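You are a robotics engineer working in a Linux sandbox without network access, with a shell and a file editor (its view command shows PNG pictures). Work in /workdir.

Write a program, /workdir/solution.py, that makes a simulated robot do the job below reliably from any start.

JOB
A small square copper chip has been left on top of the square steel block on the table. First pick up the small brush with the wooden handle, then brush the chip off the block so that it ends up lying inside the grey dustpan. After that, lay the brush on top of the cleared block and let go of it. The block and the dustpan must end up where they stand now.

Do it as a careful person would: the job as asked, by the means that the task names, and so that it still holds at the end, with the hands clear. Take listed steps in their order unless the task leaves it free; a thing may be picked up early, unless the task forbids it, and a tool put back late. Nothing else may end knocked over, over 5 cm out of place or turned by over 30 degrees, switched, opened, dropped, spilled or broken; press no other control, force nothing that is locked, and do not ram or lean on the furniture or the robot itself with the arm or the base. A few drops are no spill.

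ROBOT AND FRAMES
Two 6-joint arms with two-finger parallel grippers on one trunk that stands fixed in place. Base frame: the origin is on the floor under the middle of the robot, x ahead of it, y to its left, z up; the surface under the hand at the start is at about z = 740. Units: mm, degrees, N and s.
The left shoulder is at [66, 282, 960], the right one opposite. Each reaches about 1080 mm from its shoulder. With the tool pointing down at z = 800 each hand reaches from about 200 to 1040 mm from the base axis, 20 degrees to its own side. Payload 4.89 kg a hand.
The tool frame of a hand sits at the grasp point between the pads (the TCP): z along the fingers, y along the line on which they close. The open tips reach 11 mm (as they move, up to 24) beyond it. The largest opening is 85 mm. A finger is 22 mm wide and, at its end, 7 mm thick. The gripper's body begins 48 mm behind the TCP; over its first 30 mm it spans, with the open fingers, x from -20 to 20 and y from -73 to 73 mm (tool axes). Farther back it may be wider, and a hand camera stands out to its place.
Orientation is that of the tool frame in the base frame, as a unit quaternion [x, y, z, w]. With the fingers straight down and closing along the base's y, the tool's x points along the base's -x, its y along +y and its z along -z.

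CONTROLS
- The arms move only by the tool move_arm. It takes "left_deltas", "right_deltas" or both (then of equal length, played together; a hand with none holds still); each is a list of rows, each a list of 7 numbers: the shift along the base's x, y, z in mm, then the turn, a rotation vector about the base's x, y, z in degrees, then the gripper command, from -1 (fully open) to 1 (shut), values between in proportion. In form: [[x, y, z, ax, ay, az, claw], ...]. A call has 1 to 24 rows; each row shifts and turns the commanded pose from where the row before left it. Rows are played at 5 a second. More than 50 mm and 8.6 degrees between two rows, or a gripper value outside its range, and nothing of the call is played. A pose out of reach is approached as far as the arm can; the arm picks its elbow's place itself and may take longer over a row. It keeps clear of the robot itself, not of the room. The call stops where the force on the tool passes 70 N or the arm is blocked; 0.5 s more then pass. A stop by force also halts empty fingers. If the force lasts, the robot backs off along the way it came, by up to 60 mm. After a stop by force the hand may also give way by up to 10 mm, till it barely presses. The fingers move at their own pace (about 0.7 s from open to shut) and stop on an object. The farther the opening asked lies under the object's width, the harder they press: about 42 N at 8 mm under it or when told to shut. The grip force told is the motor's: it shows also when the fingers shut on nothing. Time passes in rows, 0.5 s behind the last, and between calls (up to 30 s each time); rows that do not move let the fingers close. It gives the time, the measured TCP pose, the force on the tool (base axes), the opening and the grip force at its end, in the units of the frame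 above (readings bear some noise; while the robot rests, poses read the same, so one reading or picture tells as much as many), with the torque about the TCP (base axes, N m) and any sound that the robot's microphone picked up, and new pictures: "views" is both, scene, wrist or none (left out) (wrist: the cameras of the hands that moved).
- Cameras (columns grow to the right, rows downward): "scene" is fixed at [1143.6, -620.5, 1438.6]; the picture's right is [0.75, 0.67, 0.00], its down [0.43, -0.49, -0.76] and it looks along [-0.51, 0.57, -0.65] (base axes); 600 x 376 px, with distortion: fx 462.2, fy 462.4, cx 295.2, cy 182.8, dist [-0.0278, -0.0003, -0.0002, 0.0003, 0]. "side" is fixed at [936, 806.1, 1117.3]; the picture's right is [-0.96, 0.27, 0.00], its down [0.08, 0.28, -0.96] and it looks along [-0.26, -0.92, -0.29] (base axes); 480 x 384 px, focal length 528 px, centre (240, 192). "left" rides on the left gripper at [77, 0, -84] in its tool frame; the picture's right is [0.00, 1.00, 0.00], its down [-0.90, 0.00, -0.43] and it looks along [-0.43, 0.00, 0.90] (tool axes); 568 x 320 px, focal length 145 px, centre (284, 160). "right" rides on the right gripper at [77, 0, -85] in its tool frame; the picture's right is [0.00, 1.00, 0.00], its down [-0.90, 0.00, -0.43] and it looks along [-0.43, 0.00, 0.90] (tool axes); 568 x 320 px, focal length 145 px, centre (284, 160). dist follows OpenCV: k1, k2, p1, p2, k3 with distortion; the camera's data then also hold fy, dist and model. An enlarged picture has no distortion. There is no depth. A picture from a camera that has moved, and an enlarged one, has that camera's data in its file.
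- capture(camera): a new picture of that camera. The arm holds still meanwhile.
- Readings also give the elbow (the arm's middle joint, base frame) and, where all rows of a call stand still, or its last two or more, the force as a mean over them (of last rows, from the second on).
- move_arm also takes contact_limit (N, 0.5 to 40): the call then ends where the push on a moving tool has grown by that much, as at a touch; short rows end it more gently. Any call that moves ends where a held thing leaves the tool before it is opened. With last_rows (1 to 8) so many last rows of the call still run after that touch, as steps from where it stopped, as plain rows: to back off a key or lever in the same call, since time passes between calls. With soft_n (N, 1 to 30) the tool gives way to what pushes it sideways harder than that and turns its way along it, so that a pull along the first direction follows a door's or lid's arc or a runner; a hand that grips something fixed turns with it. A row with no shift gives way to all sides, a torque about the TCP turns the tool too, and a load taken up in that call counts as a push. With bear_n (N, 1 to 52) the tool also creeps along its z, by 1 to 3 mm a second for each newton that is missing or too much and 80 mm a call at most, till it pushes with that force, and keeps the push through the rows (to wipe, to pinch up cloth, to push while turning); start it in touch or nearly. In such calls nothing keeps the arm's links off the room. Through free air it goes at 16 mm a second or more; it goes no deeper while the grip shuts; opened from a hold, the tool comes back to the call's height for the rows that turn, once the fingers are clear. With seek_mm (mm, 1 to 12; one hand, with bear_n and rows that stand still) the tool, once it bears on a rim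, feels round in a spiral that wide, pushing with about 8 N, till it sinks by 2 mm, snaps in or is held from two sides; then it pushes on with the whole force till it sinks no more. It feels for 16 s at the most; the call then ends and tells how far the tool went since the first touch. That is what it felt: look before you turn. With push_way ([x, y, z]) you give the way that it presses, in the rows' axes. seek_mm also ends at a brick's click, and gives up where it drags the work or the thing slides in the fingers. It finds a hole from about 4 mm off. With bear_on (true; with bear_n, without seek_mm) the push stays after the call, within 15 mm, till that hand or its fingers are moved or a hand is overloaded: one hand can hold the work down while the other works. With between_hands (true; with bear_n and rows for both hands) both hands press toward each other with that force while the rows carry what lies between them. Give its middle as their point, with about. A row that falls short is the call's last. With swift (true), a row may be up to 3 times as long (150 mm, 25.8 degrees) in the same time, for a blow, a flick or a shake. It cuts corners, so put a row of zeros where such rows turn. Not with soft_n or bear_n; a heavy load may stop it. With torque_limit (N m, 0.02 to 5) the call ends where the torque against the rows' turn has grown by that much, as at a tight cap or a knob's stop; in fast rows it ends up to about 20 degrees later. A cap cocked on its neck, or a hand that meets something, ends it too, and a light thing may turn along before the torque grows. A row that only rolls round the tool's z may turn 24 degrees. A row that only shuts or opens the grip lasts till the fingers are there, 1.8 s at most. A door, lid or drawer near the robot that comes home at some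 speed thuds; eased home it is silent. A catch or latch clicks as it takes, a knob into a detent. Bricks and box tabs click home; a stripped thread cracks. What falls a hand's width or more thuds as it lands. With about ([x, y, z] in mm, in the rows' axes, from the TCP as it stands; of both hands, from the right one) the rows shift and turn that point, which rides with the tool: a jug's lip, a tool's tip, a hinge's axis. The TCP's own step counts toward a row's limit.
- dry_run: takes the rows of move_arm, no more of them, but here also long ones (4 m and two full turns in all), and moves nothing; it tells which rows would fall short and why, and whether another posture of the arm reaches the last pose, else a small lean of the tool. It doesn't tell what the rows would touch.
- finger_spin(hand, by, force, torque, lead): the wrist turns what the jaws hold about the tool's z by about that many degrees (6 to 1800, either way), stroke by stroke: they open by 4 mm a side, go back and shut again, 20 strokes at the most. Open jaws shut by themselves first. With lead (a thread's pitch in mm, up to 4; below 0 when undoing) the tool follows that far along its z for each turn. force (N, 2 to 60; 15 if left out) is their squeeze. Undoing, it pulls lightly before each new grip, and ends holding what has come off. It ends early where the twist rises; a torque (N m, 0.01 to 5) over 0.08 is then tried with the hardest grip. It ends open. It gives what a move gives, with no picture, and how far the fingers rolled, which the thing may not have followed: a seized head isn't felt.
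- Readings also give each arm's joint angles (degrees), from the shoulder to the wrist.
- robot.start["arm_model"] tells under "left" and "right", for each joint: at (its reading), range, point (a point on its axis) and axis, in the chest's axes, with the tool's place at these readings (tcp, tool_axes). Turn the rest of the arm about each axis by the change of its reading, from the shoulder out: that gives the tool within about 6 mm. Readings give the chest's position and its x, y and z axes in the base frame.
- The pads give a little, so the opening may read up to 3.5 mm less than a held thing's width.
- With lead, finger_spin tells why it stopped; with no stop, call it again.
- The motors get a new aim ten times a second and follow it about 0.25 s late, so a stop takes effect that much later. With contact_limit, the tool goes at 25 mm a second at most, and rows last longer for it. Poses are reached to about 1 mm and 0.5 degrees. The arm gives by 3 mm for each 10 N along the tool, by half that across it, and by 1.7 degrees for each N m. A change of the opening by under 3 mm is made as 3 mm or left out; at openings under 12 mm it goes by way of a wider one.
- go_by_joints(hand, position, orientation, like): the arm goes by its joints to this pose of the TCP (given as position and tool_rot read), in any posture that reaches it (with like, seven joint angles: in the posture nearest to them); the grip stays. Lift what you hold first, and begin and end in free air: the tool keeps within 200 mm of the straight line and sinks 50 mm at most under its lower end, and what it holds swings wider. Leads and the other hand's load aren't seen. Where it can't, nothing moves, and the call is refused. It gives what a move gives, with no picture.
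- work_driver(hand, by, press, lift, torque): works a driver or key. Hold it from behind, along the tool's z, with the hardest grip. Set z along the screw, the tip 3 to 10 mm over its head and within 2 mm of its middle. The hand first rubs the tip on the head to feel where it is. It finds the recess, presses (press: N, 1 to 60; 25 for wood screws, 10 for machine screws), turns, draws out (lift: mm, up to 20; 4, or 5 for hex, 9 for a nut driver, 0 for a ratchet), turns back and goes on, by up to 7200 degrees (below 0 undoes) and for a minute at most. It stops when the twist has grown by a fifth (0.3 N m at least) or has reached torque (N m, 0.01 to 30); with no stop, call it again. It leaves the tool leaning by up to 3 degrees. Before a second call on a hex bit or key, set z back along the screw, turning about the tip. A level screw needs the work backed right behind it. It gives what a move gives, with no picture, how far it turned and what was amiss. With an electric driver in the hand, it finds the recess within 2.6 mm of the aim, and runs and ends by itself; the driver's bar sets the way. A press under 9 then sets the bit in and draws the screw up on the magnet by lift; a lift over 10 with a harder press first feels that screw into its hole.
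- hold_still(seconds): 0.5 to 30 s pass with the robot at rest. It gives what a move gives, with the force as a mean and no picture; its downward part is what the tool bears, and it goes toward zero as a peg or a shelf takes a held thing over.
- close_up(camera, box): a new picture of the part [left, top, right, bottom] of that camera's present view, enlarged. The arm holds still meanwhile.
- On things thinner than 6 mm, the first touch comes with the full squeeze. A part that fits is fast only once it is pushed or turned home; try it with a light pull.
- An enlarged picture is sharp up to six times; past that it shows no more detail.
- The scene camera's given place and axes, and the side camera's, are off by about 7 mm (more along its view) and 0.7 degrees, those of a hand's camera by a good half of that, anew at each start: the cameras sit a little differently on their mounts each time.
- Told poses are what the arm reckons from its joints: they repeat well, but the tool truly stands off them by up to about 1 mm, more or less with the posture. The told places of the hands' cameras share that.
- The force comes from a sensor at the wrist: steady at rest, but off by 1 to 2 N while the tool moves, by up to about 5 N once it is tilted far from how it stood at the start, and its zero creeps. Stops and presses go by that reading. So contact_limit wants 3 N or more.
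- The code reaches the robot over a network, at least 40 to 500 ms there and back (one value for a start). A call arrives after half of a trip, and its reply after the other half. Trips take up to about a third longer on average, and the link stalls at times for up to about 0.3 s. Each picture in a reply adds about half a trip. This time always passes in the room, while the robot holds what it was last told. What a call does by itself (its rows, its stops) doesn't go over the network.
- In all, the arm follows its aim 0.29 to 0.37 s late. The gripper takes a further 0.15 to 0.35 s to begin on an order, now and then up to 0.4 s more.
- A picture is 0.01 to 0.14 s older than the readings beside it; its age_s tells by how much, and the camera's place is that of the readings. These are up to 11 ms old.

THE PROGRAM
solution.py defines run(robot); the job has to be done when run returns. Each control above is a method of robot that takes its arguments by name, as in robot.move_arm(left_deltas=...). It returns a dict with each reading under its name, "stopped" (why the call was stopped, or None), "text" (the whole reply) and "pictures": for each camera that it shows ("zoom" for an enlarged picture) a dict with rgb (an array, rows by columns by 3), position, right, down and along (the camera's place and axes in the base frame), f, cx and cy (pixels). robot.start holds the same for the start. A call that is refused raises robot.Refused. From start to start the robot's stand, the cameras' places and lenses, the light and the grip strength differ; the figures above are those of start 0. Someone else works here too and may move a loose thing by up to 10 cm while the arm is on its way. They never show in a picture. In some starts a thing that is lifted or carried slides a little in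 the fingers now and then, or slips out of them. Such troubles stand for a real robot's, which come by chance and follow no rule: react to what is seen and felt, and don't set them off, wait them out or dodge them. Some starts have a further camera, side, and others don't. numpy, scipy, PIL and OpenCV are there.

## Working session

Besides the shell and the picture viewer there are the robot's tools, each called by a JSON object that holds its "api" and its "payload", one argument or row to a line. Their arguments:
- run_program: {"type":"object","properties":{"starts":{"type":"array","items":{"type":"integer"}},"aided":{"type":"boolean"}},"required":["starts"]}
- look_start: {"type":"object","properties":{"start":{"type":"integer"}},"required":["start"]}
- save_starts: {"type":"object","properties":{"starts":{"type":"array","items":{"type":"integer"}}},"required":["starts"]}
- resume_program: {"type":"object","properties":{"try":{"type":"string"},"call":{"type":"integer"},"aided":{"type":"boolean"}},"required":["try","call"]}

Start 0 reads:
clock: 0.0
left_position: [668.9, 310.3, 980.3]
left_tool_rot: [0.0, 1.0, 0.0, 0.0]
left_contact_force: [0.0, 0.0, 0.0]
left_moment: [0.0, 0.0, 0.0]
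left_width: 85.1
left_finger_force: 0.1
left_joint angles: [-2.3, 18.9, 0.0, 91.9, 110.9, 90.0, -2.3]
left_elbow: [198.0, 418.9, 1362.0]
right_position: [649.1, -364.2, 1024.2]
right_tool_rot: [-0.001, 1.0, -0.002, 0.001]
right_contact_force: [0.0, 0.0, 0.0]
right_moment: [0.0, 0.0, 0.0]
right_width: 85.1
right_finger_force: 0.0
right_joint angles: [-7.6, 13.5, 0.0, 92.4, 106.0, 90.2, -7.7]
right_elbow: [159.1, -425.9, 1372.9]
chest position: [-0.1, -0.0, 960.2]
chest axes: [[1.0, 0.0004, 0.0], [-0.0004, 1.0, 0.0], [0.0, 0.0, 1.0]]
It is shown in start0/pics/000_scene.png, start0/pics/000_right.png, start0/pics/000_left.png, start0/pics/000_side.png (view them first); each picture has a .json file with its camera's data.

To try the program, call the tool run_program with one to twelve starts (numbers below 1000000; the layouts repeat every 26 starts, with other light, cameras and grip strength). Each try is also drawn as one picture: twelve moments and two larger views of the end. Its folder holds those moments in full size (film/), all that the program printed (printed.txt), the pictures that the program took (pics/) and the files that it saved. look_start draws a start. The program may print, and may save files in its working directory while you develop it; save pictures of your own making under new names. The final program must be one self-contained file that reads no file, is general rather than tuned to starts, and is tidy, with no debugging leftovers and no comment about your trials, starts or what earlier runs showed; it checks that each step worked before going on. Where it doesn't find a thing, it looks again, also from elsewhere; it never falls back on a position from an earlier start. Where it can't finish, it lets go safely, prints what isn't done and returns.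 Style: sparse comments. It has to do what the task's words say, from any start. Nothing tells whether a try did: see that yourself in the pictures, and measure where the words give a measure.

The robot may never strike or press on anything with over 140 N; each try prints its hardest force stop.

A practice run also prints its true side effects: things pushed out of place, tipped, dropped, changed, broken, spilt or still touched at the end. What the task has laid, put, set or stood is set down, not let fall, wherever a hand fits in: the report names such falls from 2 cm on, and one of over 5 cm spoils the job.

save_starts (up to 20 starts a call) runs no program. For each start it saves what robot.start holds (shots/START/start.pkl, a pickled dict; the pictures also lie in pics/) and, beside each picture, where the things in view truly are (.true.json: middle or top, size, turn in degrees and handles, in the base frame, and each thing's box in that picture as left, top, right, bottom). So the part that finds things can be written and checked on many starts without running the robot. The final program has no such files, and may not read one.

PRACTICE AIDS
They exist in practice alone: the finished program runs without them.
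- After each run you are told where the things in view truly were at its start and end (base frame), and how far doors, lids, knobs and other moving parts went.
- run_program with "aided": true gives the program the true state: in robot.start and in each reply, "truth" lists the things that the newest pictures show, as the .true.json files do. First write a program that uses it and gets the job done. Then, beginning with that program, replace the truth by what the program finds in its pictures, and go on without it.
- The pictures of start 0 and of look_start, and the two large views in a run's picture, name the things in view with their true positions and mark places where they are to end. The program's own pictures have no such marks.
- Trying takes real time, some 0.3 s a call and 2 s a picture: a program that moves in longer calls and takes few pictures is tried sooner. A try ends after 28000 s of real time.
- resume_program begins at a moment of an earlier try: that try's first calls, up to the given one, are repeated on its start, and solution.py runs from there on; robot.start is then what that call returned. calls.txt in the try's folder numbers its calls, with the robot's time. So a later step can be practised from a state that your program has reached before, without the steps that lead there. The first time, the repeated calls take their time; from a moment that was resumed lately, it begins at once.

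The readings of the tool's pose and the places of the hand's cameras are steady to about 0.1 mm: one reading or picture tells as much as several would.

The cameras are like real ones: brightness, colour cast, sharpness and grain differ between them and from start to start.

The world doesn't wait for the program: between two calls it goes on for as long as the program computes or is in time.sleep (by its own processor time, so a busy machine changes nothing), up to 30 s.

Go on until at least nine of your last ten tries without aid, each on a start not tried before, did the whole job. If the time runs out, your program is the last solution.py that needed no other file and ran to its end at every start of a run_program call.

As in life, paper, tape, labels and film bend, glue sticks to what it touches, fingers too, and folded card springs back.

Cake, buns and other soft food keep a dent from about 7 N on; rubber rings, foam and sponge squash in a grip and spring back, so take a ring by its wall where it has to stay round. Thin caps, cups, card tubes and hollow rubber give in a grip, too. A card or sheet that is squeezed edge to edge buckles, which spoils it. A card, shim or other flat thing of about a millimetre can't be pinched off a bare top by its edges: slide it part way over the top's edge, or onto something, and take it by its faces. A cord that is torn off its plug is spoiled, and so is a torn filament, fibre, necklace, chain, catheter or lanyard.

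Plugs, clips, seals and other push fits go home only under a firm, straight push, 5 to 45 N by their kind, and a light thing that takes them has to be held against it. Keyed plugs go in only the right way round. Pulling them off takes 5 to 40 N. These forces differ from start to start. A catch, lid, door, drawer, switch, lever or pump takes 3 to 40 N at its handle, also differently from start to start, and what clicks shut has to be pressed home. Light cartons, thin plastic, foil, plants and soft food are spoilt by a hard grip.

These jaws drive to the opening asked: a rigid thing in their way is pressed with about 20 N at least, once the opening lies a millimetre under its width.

```bash
cd /workdir; ls -laR . | head -50; cat start0/pics/*.json; python3 -c "import sys, numpy, scipy, cv2, PIL; print(sys.version, numpy.__version__, scipy.__version__, cv2.__version__, PIL.__version__)"; nproc; free -g
```

```text
.:
total 16
drwxr-xr-x  4 agent agent 4096 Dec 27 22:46 .
drwxr-xr-x 22 root  root  4096 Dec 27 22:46 ..
drwxr-xr-x  2 agent agent 4096 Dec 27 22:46 pics
drwxr-xr-x  3 agent agent 4096 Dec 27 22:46 start0

./pics:
total 8
drwxr-xr-x 2 agent agent 4096 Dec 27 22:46 .
drwxr-xr-x 4 agent agent 4096 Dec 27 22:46 ..

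./start0:
total 12
drwxr-xr-x 3 agent agent 4096 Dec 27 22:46 .
drwxr-xr-x 4 agent agent 4096 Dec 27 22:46 ..
drwxr-xr-x 2 agent agent 4096 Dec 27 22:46 pics

./start0/pics:
total 1052
drwxr-xr-x 2 agent agent   4096 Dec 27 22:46 .
drwxr-xr-x 3 agent agent   4096 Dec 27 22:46 ..
-rw-r--r-- 1 agent agent    188 Jan  1  1970 000_left.json
-rw-r--r-- 1 agent agent 225252 Jan  1  1970 000_left.png
-rw-r--r-- 1 agent agent    196 Jan  1  1970 000_right.json
-rw-r--r-- 1 agent agent 224426 Jan  1  1970 000_right.png
-rw-r--r-- 1 agent agent    277 Jan  1  1970 000_scene.json
-rw-r--r-- 1 agent agent 338397 Jan  1  1970 000_scene.png
-rw-r--r-- 1 agent agent    195 Jan  1  1970 000_side.json
-rw-r--r-- 1 agent agent 258945 Jan  1  1970 000_side.png
{"position": [593.1, 310.7, 1063.9], "right": [-0.0003, 1.0, 0.0], "down": [0.902, 0.0003, 0.4317], "along": [0.4317, 0.0001, -0.902], "f": 144.9, "cx": 284.0, "cy": 160.0, "age_s": 0.022}{"position": [572.7, -364.2, 1107.8], "right": [-0.0016, 1.0, -0.0025], "down": [0.9015, 0.0025, 0.4326], "along": [0.4326, -0.0016, -0.9015], "f": 144.9, "cx": 284.0, "cy": 160.0, "age_s": 0.032}{"position": [1143.6, -620.5, 1438.6], "right": [0.7461, 0.6658, 0.0], "down": [0.4332, -0.4854, -0.7594], "along": [-0.5056, 0.5666, -0.6506], "f": 462.2, "cx": 295.2, "cy": 182.8, "fy": 462.4, "dist": [-0.0278, -0.0003, -0.0002, 0.0003, 0], "model": "radial", "age_s": 0.043}{"position": [936.0, 806.1, 1117.3], "right": [-0.9627, 0.2707, 0.0], "down": [0.0776, 0.2761, -0.958], "along": [-0.2593, -0.9222, -0.2869], "f": 527.5, "cx": 240.0, "cy": 192.0, "age_s": 0.022}3.13.15 (main, Aug  5 2026, 12:25:43) [GCC 15.3.0] 2.3.5 1.16.1 4.12.0 12.3.0
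2
               total        used        free      shared  buff/cache   available
Mem:               3           0           3           0           0           3
Swap:              0           0           0
```

View /workdir/start0/pics/000_scene.png

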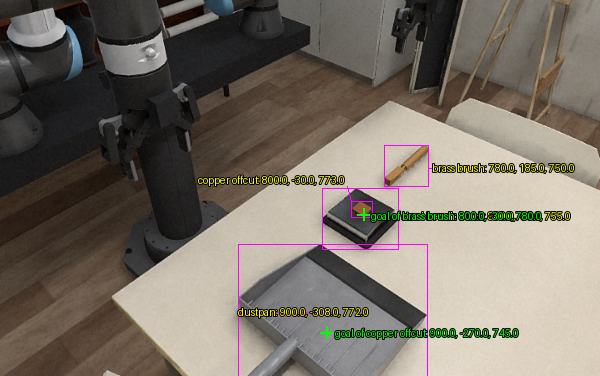

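View /workdir/start0/pics/000_right.png

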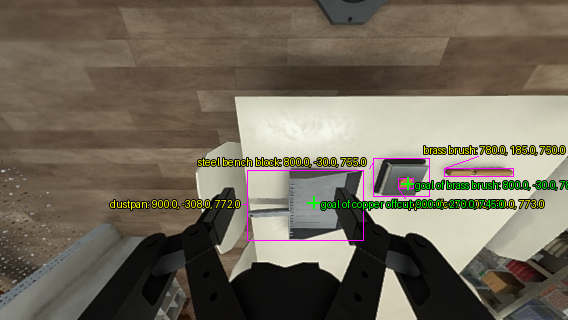

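View /workdir/start0/pics/000_left.png

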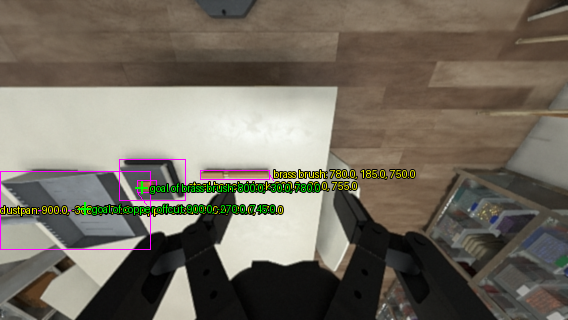

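View /workdir/start0/pics/000_side.png

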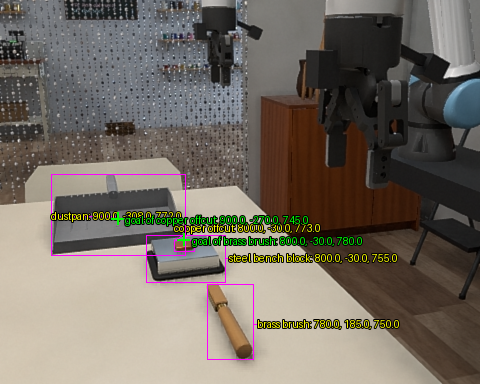

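{"api": "save_starts", "payload": {
  "starts": [0,1,2,3,4,5,6,7,8,9,10,11,12,13,14,15,16,17,18,19]
}}

```text
shots/0: start.pkl, pics/000_scene.true.json, pics/000_right.true.json, pics/000_left.true.json, pics/000_side.true.json
shots/1: start.pkl, pics/000_scene.true.json, pics/000_right.true.json, pics/000_left.true.json, pics/000_side.true.json
shots/2: start.pkl, pics/000_scene.true.json, pics/000_right.true.json, pics/000_left.true.json, pics/000_side.true.json
shots/3: start.pkl, pics/000_scene.true.json, pics/000_right.true.json, pics/000_left.true.json, pics/000_side.true.json
shots/4: start.pkl, pics/000_scene.true.json, pics/000_right.true.json, pics/000_left.true.json, pics/000_side.true.json
shots/5: start.pkl, pics/000_scene.true.json, pics/000_right.true.json, pics/000_left.true.json, pics/000_side.true.json
shots/6: start.pkl, pics/000_scene.true.json, pics/000_right.true.json, pics/000_left.true.json, pics/000_side.true.json
shots/7: start.pkl, pics/000_scene.true.json, pics/000_right.true.json, pics/000_left.true.json, pics/000_side.true.json
shots/8: start.pkl, pics/000_scene.true.json, pics/000_right.true.json, pics/000_left.true.json, pics/000_side.true.json
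shots/9: start.pkl, pics/000_scene.true.json, pics/000_right.true.json, pics/000_left.true.json, pics/000_side.true.json
shots/10: start.pkl, pics/000_scene.true.json, pics/000_right.true.json, pics/000_left.true.json, pics/000_side.true.json
shots/11: start.pkl, pics/000_scene.true.json, pics/000_right.true.json, pics/000_left.true.json, pics/000_side.true.json
shots/12: start.pkl, pics/000_scene.true.json, pics/000_right.true.json, pics/000_left.true.json, pics/000_side.true.json
shots/13: start.pkl, pics/000_scene.true.json, pics/000_right.true.json, pics/000_left.true.json, pics/000_side.true.json
shots/14: start.pkl, pics/000_scene.true.json, pics/000_right.true.json, pics/000_left.true.json, pics/000_side.true.json
shots/15: start.pkl, pics/000_scene.true.json, pics/000_right.true.json, pics/000_left.true.json, pics/000_side.true.json
shots/16: start.pkl, pics/000_scene.true.json, pics/000_right.true.json, pics/000_left.true.json, pics/000_side.true.json
shots/17: start.pkl, pics/000_scene.true.json, pics/000_right.true.json, pics/000_left.true.json, pics/000_side.true.json
shots/18: start.pkl, pics/000_scene.true.json, pics/000_right.true.json, pics/000_left.true.json, pics/000_side.true.json
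shots/19: start.pkl, pics/000_scene.true.json, pics/000_right.true.json, pics/000_left.true.json, pics/000_side.true.json
```

{"api": "save_starts", "payload": {
  "starts": [20,21,22,23,24,25,26,27,28,29,30,31,32,33,34,35,36,37,38,39]
}}

```text
shots/20: start.pkl, pics/000_scene.true.json, pics/000_right.true.json, pics/000_left.true.json, pics/000_side.true.json
shots/21: start.pkl, pics/000_scene.true.json, pics/000_right.true.json, pics/000_left.true.json, pics/000_side.true.json
shots/22: start.pkl, pics/000_scene.true.json, pics/000_right.true.json, pics/000_left.true.json, pics/000_side.true.json
shots/23: start.pkl, pics/000_scene.true.json, pics/000_right.true.json, pics/000_left.true.json, pics/000_side.true.json
shots/24: start.pkl, pics/000_scene.true.json, pics/000_right.true.json, pics/000_left.true.json, pics/000_side.true.json
shots/25: start.pkl, pics/000_scene.true.json, pics/000_right.true.json, pics/000_left.true.json, pics/000_side.true.json
shots/26: start.pkl, pics/000_scene.true.json, pics/000_right.true.json, pics/000_left.true.json, pics/000_side.true.json
shots/27: start.pkl, pics/000_scene.true.json, pics/000_right.true.json, pics/000_left.true.json, pics/000_side.true.json
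shots/28: start.pkl, pics/000_scene.true.json, pics/000_right.true.json, pics/000_left.true.json, pics/000_side.true.json
shots/29: start.pkl, pics/000_scene.true.json, pics/000_right.true.json, pics/000_left.true.json, pics/000_side.true.json
shots/30: start.pkl, pics/000_scene.true.json, pics/000_right.true.json, pics/000_left.true.json, pics/000_side.true.json
shots/31: start.pkl, pics/000_scene.true.json, pics/000_right.true.json, pics/000_left.true.json, pics/000_side.true.json
shots/32: start.pkl, pics/000_scene.true.json, pics/000_right.true.json, pics/000_left.true.json, pics/000_side.true.json
shots/33: start.pkl, pics/000_scene.true.json, pics/000_right.true.json, pics/000_left.true.json, pics/000_side.true.json
shots/34: start.pkl, pics/000_scene.true.json, pics/000_right.true.json, pics/000_left.true.json, pics/000_side.true.json
shots/35: start.pkl, pics/000_scene.true.json, pics/000_right.true.json, pics/000_left.true.json, pics/000_side.true.json
shots/36: start.pkl, pics/000_scene.true.json, pics/000_right.true.json, pics/000_left.true.json, pics/000_side.true.json
shots/37: start.pkl, pics/000_scene.true.json, pics/000_right.true.json, pics/000_left.true.json, pics/000_side.true.json
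shots/38: start.pkl, pics/000_scene.true.json, pics/000_right.true.json, pics/000_left.true.json, pics/000_side.true.json
shots/39: start.pkl, pics/000_scene.true.json, pics/000_right.true.json, pics/000_left.true.json, pics/000_side.true.json
```

```bash
cd /workdir; ls shots/0 shots/0/pics; cat shots/0/pics/000_scene.true.json; echo; python3 -c "
import pickle
d=pickle.load(open('shots/0/start.pkl','rb'))
for k,v in d.items():
    if k=='pictures':
        for c,p in v.items(): print(c,{a:(b.shape if a=='rgb' else b) for a,b in p.items()})
    else: print(k,repr(v))
"
```

```text
shots/0:
pics
start.pkl

shots/0/pics:
000_left.json
000_left.png
000_left.true.json
000_right.json
000_right.png
000_right.true.json
000_scene.json
000_scene.png
000_scene.true.json
000_side.json
000_side.png
000_side.true.json
{"time_s": 0.0, "things": [{"name": "brass brush", "centre": [780.0, 185.0, 750.0], "size": [18.0, 170.0, 21.0], "yaw": -180.0, "tilt": 0, "foot_top_z": [740.0, 761.0], "handles": [[780.0, 220.0, 751.0]], "box": [384, 145, 428, 186]}, {"name": "copper offcut", "centre": [800.0, -30.0, 773.0], "size": [30.0, 30.0, 7.0], "yaw": 90.0, "tilt": 0, "foot_top_z": [770.0, 777.0], "box": [351, 201, 372, 217]}, {"name": "dustpan", "top": [900.0, -270.0, 745.0], "size": [143.0, 202.0], "yaw": 90.0}, {"name": "steel bench block", "centre": [800.0, -30.0, 755.0], "size": [120.0, 120.0, 30.0], "yaw": 90.0, "tilt": 0, "foot_top_z": [740.0, 770.0], "box": [322, 188, 398, 249]}, {"name": "dustpan", "centre": [900.0, -308.0, 772.0], "size": [343.0, 245.0, 64.0], "yaw": 90.0, "tilt": 0, "foot_top_z": [740.0, 804.0], "handles": [[900.0, -426.0, 789.0]], "box": [238, 244, 427, 380]}]}
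stopped None
text 'clock: 0.0\nleft_position: [668.9, 310.3, 980.3]\nleft_tool_rot: [0.0, 1.0, 0.0, 0.0]\nleft_contact_force: [0.0, 0.0, 0.0]\nleft_moment: [0.0, 0.0, 0.0]\nleft_width: 85.1\nleft_finger_force: 0.1\nleft_joint angles: [-2.3, 18.9, 0.0, 91.9, 110.9, 90.0, -2.3]\nleft_elbow: [198.0, 418.9, 1362.0]\nright_position: [649.1, -364.2, 1024.2]\nright_tool_rot: [-0.001, 1.0, -0.002, 0.001]\nright_contact_force: [0.0, 0.0, 0.0]\nright_moment: [0.0, 0.0, 0.0]\nright_width: 85.1\nright_finger_force: 0.0\nright_joint angles: [-7.6, 13.5, 0.0, 92.4, 106.0, 90.2, -7.7]\nright_elbow: [159.1, -425.9, 1372.9]\nchest position: [-0.1, -0.0, 960.2]\nchest axes: [[1.0, 0.0004, 0.0], [-0.0004, 1.0, 0.0], [0.0, 0.0, 1.0]]'
clock 0.0
left_position [668.9, 310.3, 980.3]
left_tool_rot [0.0, 1.0, 0.0, 0.0]
left_contact_force [0.0, 0.0, 0.0]
left_moment [0.0, 0.0, 0.0]
left_width 85.1
left_finger_force 0.1
left_joint angles [-2.3, 18.9, 0.0, 91.9, 110.9, 90.0, -2.3]
left_elbow [198.0, 418.9, 1362.0]
right_position [649.1, -364.2, 1024.2]
right_tool_rot [-0.001, 1.0, -0.002, 0.001]
right_contact_force [0.0, 0.0, 0.0]
right_moment [0.0, 0.0, 0.0]
right_width 85.1
right_finger_force 0.0
right_joint angles [-7.6, 13.5, 0.0, 92.4, 106.0, 90.2, -7.7]
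right_elbow [159.1, -425.9, 1372.9]
chest position [-0.1, -0.0, 960.2]
chest axes [[1.0, 0.0004, 0.0], [-0.0004, 1.0, 0.0], [0.0, 0.0, 1.0]]
scene {'position': array([1143.6, -620.5, 1438.6]), 'right': array([0.7461, 0.6658, 0.    ]), 'down': array([ 0.4332, -0.4854, -0.7594]), 'along': array([-0.5056,  0.5666, -0.6506]), 'f': 462.2, 'cx': 295.2, 'cy': 182.8, 'fy': 462.4, 'dist': array([-0.0278, -0.0003, -0.0002,  0.0003,  0.    ]), 'model': 'radial', 'age_s': 0.043, 'rgb': (376, 600, 3)}
right {'position': array([ 572.7, -364.2, 1107.8]), 'right': array([-0.0016,  1.    , -0.0025]), 'down': array([0.9015, 0.0025, 0.4326]), 'along': array([ 0.4326, -0.0016, -0.9015]), 'f': 144.9, 'cx': 284.0, 'cy': 160.0, 'age_s': 0.032, 'rgb': (320, 568, 3)}
left {'position': array([ 593.1,  310.7, 1063.9]), 'right': array([-3.e-04,  1.e+00,  0.e+00]), 'down': array([9.020e-01, 3.000e-04, 4.317e-01]), 'along': array([ 4.317e-01,  1.000e-04, -9.020e-01]), 'f': 144.9, 'cx': 284.0, 'cy': 160.0, 'age_s': 0.022, 'rgb': (320, 568, 3)}
side {'position': array([ 936. ,  806.1, 1117.3]), 'right': array([-0.9627,  0.2707,  0.    ]), 'down': array([ 0.0776,  0.2761, -0.958 ]), 'along': array([-0.2593, -0.9222, -0.2869]), 'f': 527.5, 'cx': 240.0, 'cy': 192.0, 'age_s': 0.022, 'rgb': (384, 480, 3)}
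arm_model {'left': {'at': [-2.29, 18.93, 0.0, 91.95, 110.89, 89.97, -2.27], 'range': [[-170.0, 170.0], [-95.0, 112.0], [0.0, 0.0], [2.0, 164.0], [-66.0, 273.0], [-170.0, 170.0], [-175.0, 175.0]], 'point': [[60.0, 420.0, 0.0], [65.5, 282.1, 0.0], [65.5, 282.1, 0.0], [198.1, 418.5, 402.0], [564.0, 433.2, 262.3], [569.1, 306.3, 262.3], [669.1, 310.2, 162.3]], 'axis': [[0.0, 0.0, -1.0], [-0.04, 0.9992, 0.0], [0.0, 0.0, 0.0], [-0.04, 0.9992, 0.0], [0.04, -0.9992, 0.0], [0.9992, 0.04, 0.0002], [-0.0002, 0.0006, 1.0]], 'slides': [False, False, False, False, False, False, False], 'tcp': [669.1, 310.1, 20.3], 'tool_axes': [[-1.0, -0.0004, -0.0002], [-0.0004, 1.0, -0.0006], [0.0002, -0.0006, -1.0]]}, 'right': {'at': [-7.64, 13.48, 0.0, 92.41, 105.97, 90.15, -7.74], 'range': [[-170.0, 170.0], [-95.0, 112.0], [0.0, 0.0], [2.0, 164.0], [-66.0, 273.0], [-170.0, 170.0], [-175.0, 175.0]], 'point': [[60.0, -420.0, 0.0], [78.4, -283.2, 0.0], [78.4, -283.2, 0.0], [159.1, -426.2, 413.3], [532.8, -476.4, 306.0], [549.7, -350.5, 306.0], [648.9, -364.1, 206.1]], 'axis': [[0.0, 0.0, 1.0], [0.133, 0.9911, 0.0], [0.0, 0.0, 0.0], [0.133, 0.9911, 0.0], [-0.133, -0.9911, 0.0], [-0.9911, 0.133, -0.0014], [0.001, -0.0028, -1.0]], 'slides': [False, False, False, False, False, False, False], 'tcp': [649.0, -364.5, 64.1], 'tool_axes': [[-1.0, -0.0016, -0.001], [-0.0016, 1.0, -0.0028], [0.001, -0.0028, -1.0]]}}
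```

```bash
cd /workdir; cat > /tmp/ls.py <<'E'
import json,pickle
for s in range(40):
    d=pickle.load(open(f'shots/{s}/start.pkl','rb'))
    t=json.load(open(f'shots/{s}/pics/000_scene.true.json'))
    print(s,list(d['pictures']),d['left_position'],d['right_position'],d['pictures']['scene']['position'])
    print('   ',json.dumps(t)[:50])
E
python3 /tmp/ls.py
```

```text
0 ['scene', 'right', 'left', 'side'] [668.9, 310.3, 980.3] [649.1, -364.2, 1024.2] [1143.6 -620.5 1438.6]
    {"time_s": 0.0, "things": [{"name": "brass brush",
1 ['scene', 'right', 'left', 'side'] [570.1, 305.0, 1023.9] [624.0, -145.0, 1034.6] [1054.4 -497.9 1515. ]
    {"time_s": 0.0, "things": [{"name": "brass brush",
2 ['scene', 'right', 'left', 'side'] [626.1, 324.0, 1080.5] [590.3, -194.7, 1053.8] [1034.8 -660.5 1394.6]
    {"time_s": 0.0, "things": [{"name": "brass brush",
3 ['scene', 'right', 'left', 'side'] [642.4, 237.7, 1077.4] [511.7, -227.3, 1062.1] [1384.8  313.5 1415.2]
    {"time_s": 0.0, "things": [{"name": "brass brush",
4 ['scene', 'right', 'left', 'side'] [653.5, 283.0, 1018.8] [692.0, -292.7, 1011.1] [ 998.5  596.8 1517.3]
    {"time_s": 0.0, "things": [{"name": "brass brush",
5 ['scene', 'right', 'left', 'side'] [654.3, 240.3, 1086.8] [575.8, -279.8, 1020.2] [1096.5  701.7 1333. ]
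    {"time_s": 0.0, "things": [{"name": "brass brush",
6 ['scene', 'right', 'left', 'side'] [625.8, 264.5, 1065.4] [624.4, -234.6, 981.4] [1114.  -489.6 1573.1]
    {"time_s": 0.0, "things": [{"name": "brass brush",
7 ['scene', 'right', 'left', 'side'] [650.9, 383.8, 1018.9] [511.1, -230.3, 1042.4] [1124.8 -609.2 1334.9]
    {"time_s": 0.0, "things": [{"name": "brass brush",
8 ['scene', 'right', 'left', 'side'] [536.9, 263.2, 1027.9] [596.8, -239.6, 1037.9] [1017.5  606.6 1502.3]
    {"time_s": 0.0, "things": [{"name": "brass brush",
9 ['scene', 'right', 'left', 'side'] [535.0, 257.7, 998.1] [521.8, -204.5, 1087.3] [1283.7 -438.7 1487.9]
    {"time_s": 0.0, "things": [{"name": "brass brush",
10 ['scene', 'right', 'left', 'side'] [597.0, 362.9, 1044.1] [536.6, -162.0, 982.2] [1186.1 -337.6 1564.6]
    {"time_s": 0.0, "things": [{"name": "brass brush",
11 ['scene', 'right', 'left', 'side'] [648.4, 221.2, 1081.3] [551.4, -218.8, 1017.2] [1148.8  567.4 1468.1]
    {"time_s": 0.0, "things": [{"name": "brass brush",
12 ['scene', 'right', 'left', 'side'] [600.5, 287.6, 997.8] [530.0, -183.0, 1080.2] [ 892.1 -628.3 1427.7]
    {"time_s": 0.0, "things": [{"name": "brass brush",
13 ['scene', 'right', 'left', 'side'] [532.1, 176.2, 1064.7] [558.6, -255.3, 1036.7] [1018.2  586.2 1522.2]
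    {"time_s": 0.0, "things": [{"name": "brass brush",
14 ['scene', 'right', 'left', 'side'] [659.6, 371.1, 1050.2] [522.6, -201.5, 1080.5] [1353.6 -155.4 1519.4]
    {"time_s": 0.0, "things": [{"name": "brass brush",
15 ['scene', 'right', 'left', 'side'] [509.5, 234.0, 1061.9] [617.4, -233.4, 1040.0] [1280.3   82.7 1615.5]
    {"time_s": 0.0, "things": [{"name": "brass brush",
16 ['scene', 'right', 'left', 'side'] [609.5, 209.7, 1000.5] [687.7, -358.1, 993.5] [ 996.8 -632.6 1452.2]
    {"time_s": 0.0, "things": [{"name": "brass brush",
17 ['scene', 'right', 'left', 'side'] [614.5, 288.1, 1009.1] [535.1, -166.8, 1076.6] [1241.9  304.1 1585.5]
    {"time_s": 0.0, "things": [{"name": "brass brush",
18 ['scene', 'right', 'left', 'side'] [682.6, 366.2, 995.0] [676.1, -348.6, 998.7] [1234.3 -293.2 1580.4]
    {"time_s": 0.0, "things": [{"name": "brass brush",
19 ['scene', 'right', 'left', 'side'] [526.4, 294.9, 1082.5] [526.1, -192.7, 1087.5] [1247.7  279.9 1591.5]
    {"time_s": 0.0, "things": [{"name": "brass brush",
20 ['scene', 'right', 'left', 'side'] [624.3, 299.7, 988.9] [655.4, -215.5, 1058.5] [1247.   192.9 1620.2]
    {"time_s": 0.0, "things": [{"name": "brass brush",
21 ['scene', 'right', 'left', 'side'] [594.0, 288.6, 981.9] [701.1, -217.4, 994.5] [1099.7  496.  1560.4]
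    {"time_s": 0.0, "things": [{"name": "brass brush",
22 ['scene', 'right', 'left', 'side'] [519.6, 211.0, 1074.6] [533.6, -171.0, 1070.8] [1466.8 -712.2 1600.5]
    {"time_s": 0.0, "things": [{"name": "brass brush",
23 ['scene', 'right', 'left', 'side'] [618.7, 304.3, 1068.1] [579.7, -261.5, 1036.9] [1247.4  595.6 1347.2]
    {"time_s": 0.0, "things": [{"name": "brass brush",
24 ['scene', 'right', 'left', 'side'] [589.3, 205.8, 1044.1] [508.0, -236.6, 1071.4] [ 814.2 -567.4 1570.3]
    {"time_s": 0.0, "things": [{"name": "brass brush",
25 ['scene', 'right', 'left', 'side'] [504.4, 244.7, 1059.5] [617.9, -188.0, 1060.3] [1135.  -317.  1634.8]
    {"time_s": 0.0, "things": [{"name": "brass brush",
26 ['scene', 'right', 'left', 'side'] [643.5, 183.8, 1026.4] [697.9, -333.5, 1001.0] [1260.3 -315.4 1576.4]
    {"time_s": 0.0, "things": [{"name": "brass brush",
27 ['scene', 'right', 'left', 'side'] [628.3, 324.9, 997.1] [537.2, -159.4, 993.3] [1024.7  586.2 1559.9]
    {"time_s": 0.0, "things": [{"name": "brass brush",
28 ['scene', 'right', 'left', 'side'] [701.3, 285.9, 1003.7] [667.5, -312.3, 1060.0] [1117.8 -441.  1567.1]
    {"time_s": 0.0, "things": [{"name": "brass brush",
29 ['scene', 'right', 'left', 'side'] [547.6, 260.8, 984.2] [662.2, -369.2, 1068.2] [1438.7  118.3 1424.7]
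    {"time_s": 0.0, "things": [{"name": "brass brush",
30 ['scene', 'right', 'left', 'side'] [701.5, 344.9, 1045.5] [603.9, -265.1, 1047.1] [1301.6  291.9 1548.6]
    {"time_s": 0.0, "things": [{"name": "brass brush",
31 ['scene', 'right', 'left', 'side'] [661.1, 230.0, 1070.3] [640.1, -303.9, 1003.8] [1224.7 -958.2 1492.2]
    {"time_s": 0.0, "things": [{"name": "brass brush",
32 ['scene', 'right', 'left', 'side'] [541.5, 145.3, 1051.3] [606.9, -316.8, 1013.8] [1426.6  451.5 1819.7]
    {"time_s": 0.0, "things": [{"name": "brass brush",
33 ['scene', 'right', 'left', 'side'] [611.6, 372.5, 1001.4] [537.3, -159.5, 1049.5] [1108.   436.9 1627.5]
    {"time_s": 0.0, "things": [{"name": "brass brush",
34 ['scene', 'right', 'left', 'side'] [672.1, 253.7, 1018.3] [587.3, -217.5, 984.2] [1136.2 -444.7 1557.1]
    {"time_s": 0.0, "things": [{"name": "brass brush",
35 ['scene', 'right', 'left', 'side'] [567.9, 217.1, 1055.4] [635.6, -365.1, 1082.9] [1027.3 -654.5 1469.3]
    {"time_s": 0.0, "things": [{"name": "brass brush",
36 ['scene', 'right', 'left', 'side'] [550.9, 339.2, 987.2] [531.6, -177.7, 1062.8] [1390.5  -97.1 1500.5]
    {"time_s": 0.0, "things": [{"name": "brass brush",
37 ['scene', 'right', 'left', 'side'] [671.0, 306.8, 1016.0] [573.2, -273.1, 1027.9] [1084.3  553.  1521.4]
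    {"time_s": 0.0, "things": [{"name": "brass brush",
38 ['scene', 'right', 'left', 'side'] [601.1, 262.0, 1032.3] [581.8, -160.9, 1045.9] [1178.5 -272.7 1605.6]
    {"time_s": 0.0, "things": [{"name": "brass brush",
39 ['scene', 'right', 'left', 'side'] [568.0, 289.8, 1064.5] [665.2, -317.6, 1078.3] [1245.9 -350.1 1539.1]
    {"time_s": 0.0, "things": [{"name": "brass brush",
```

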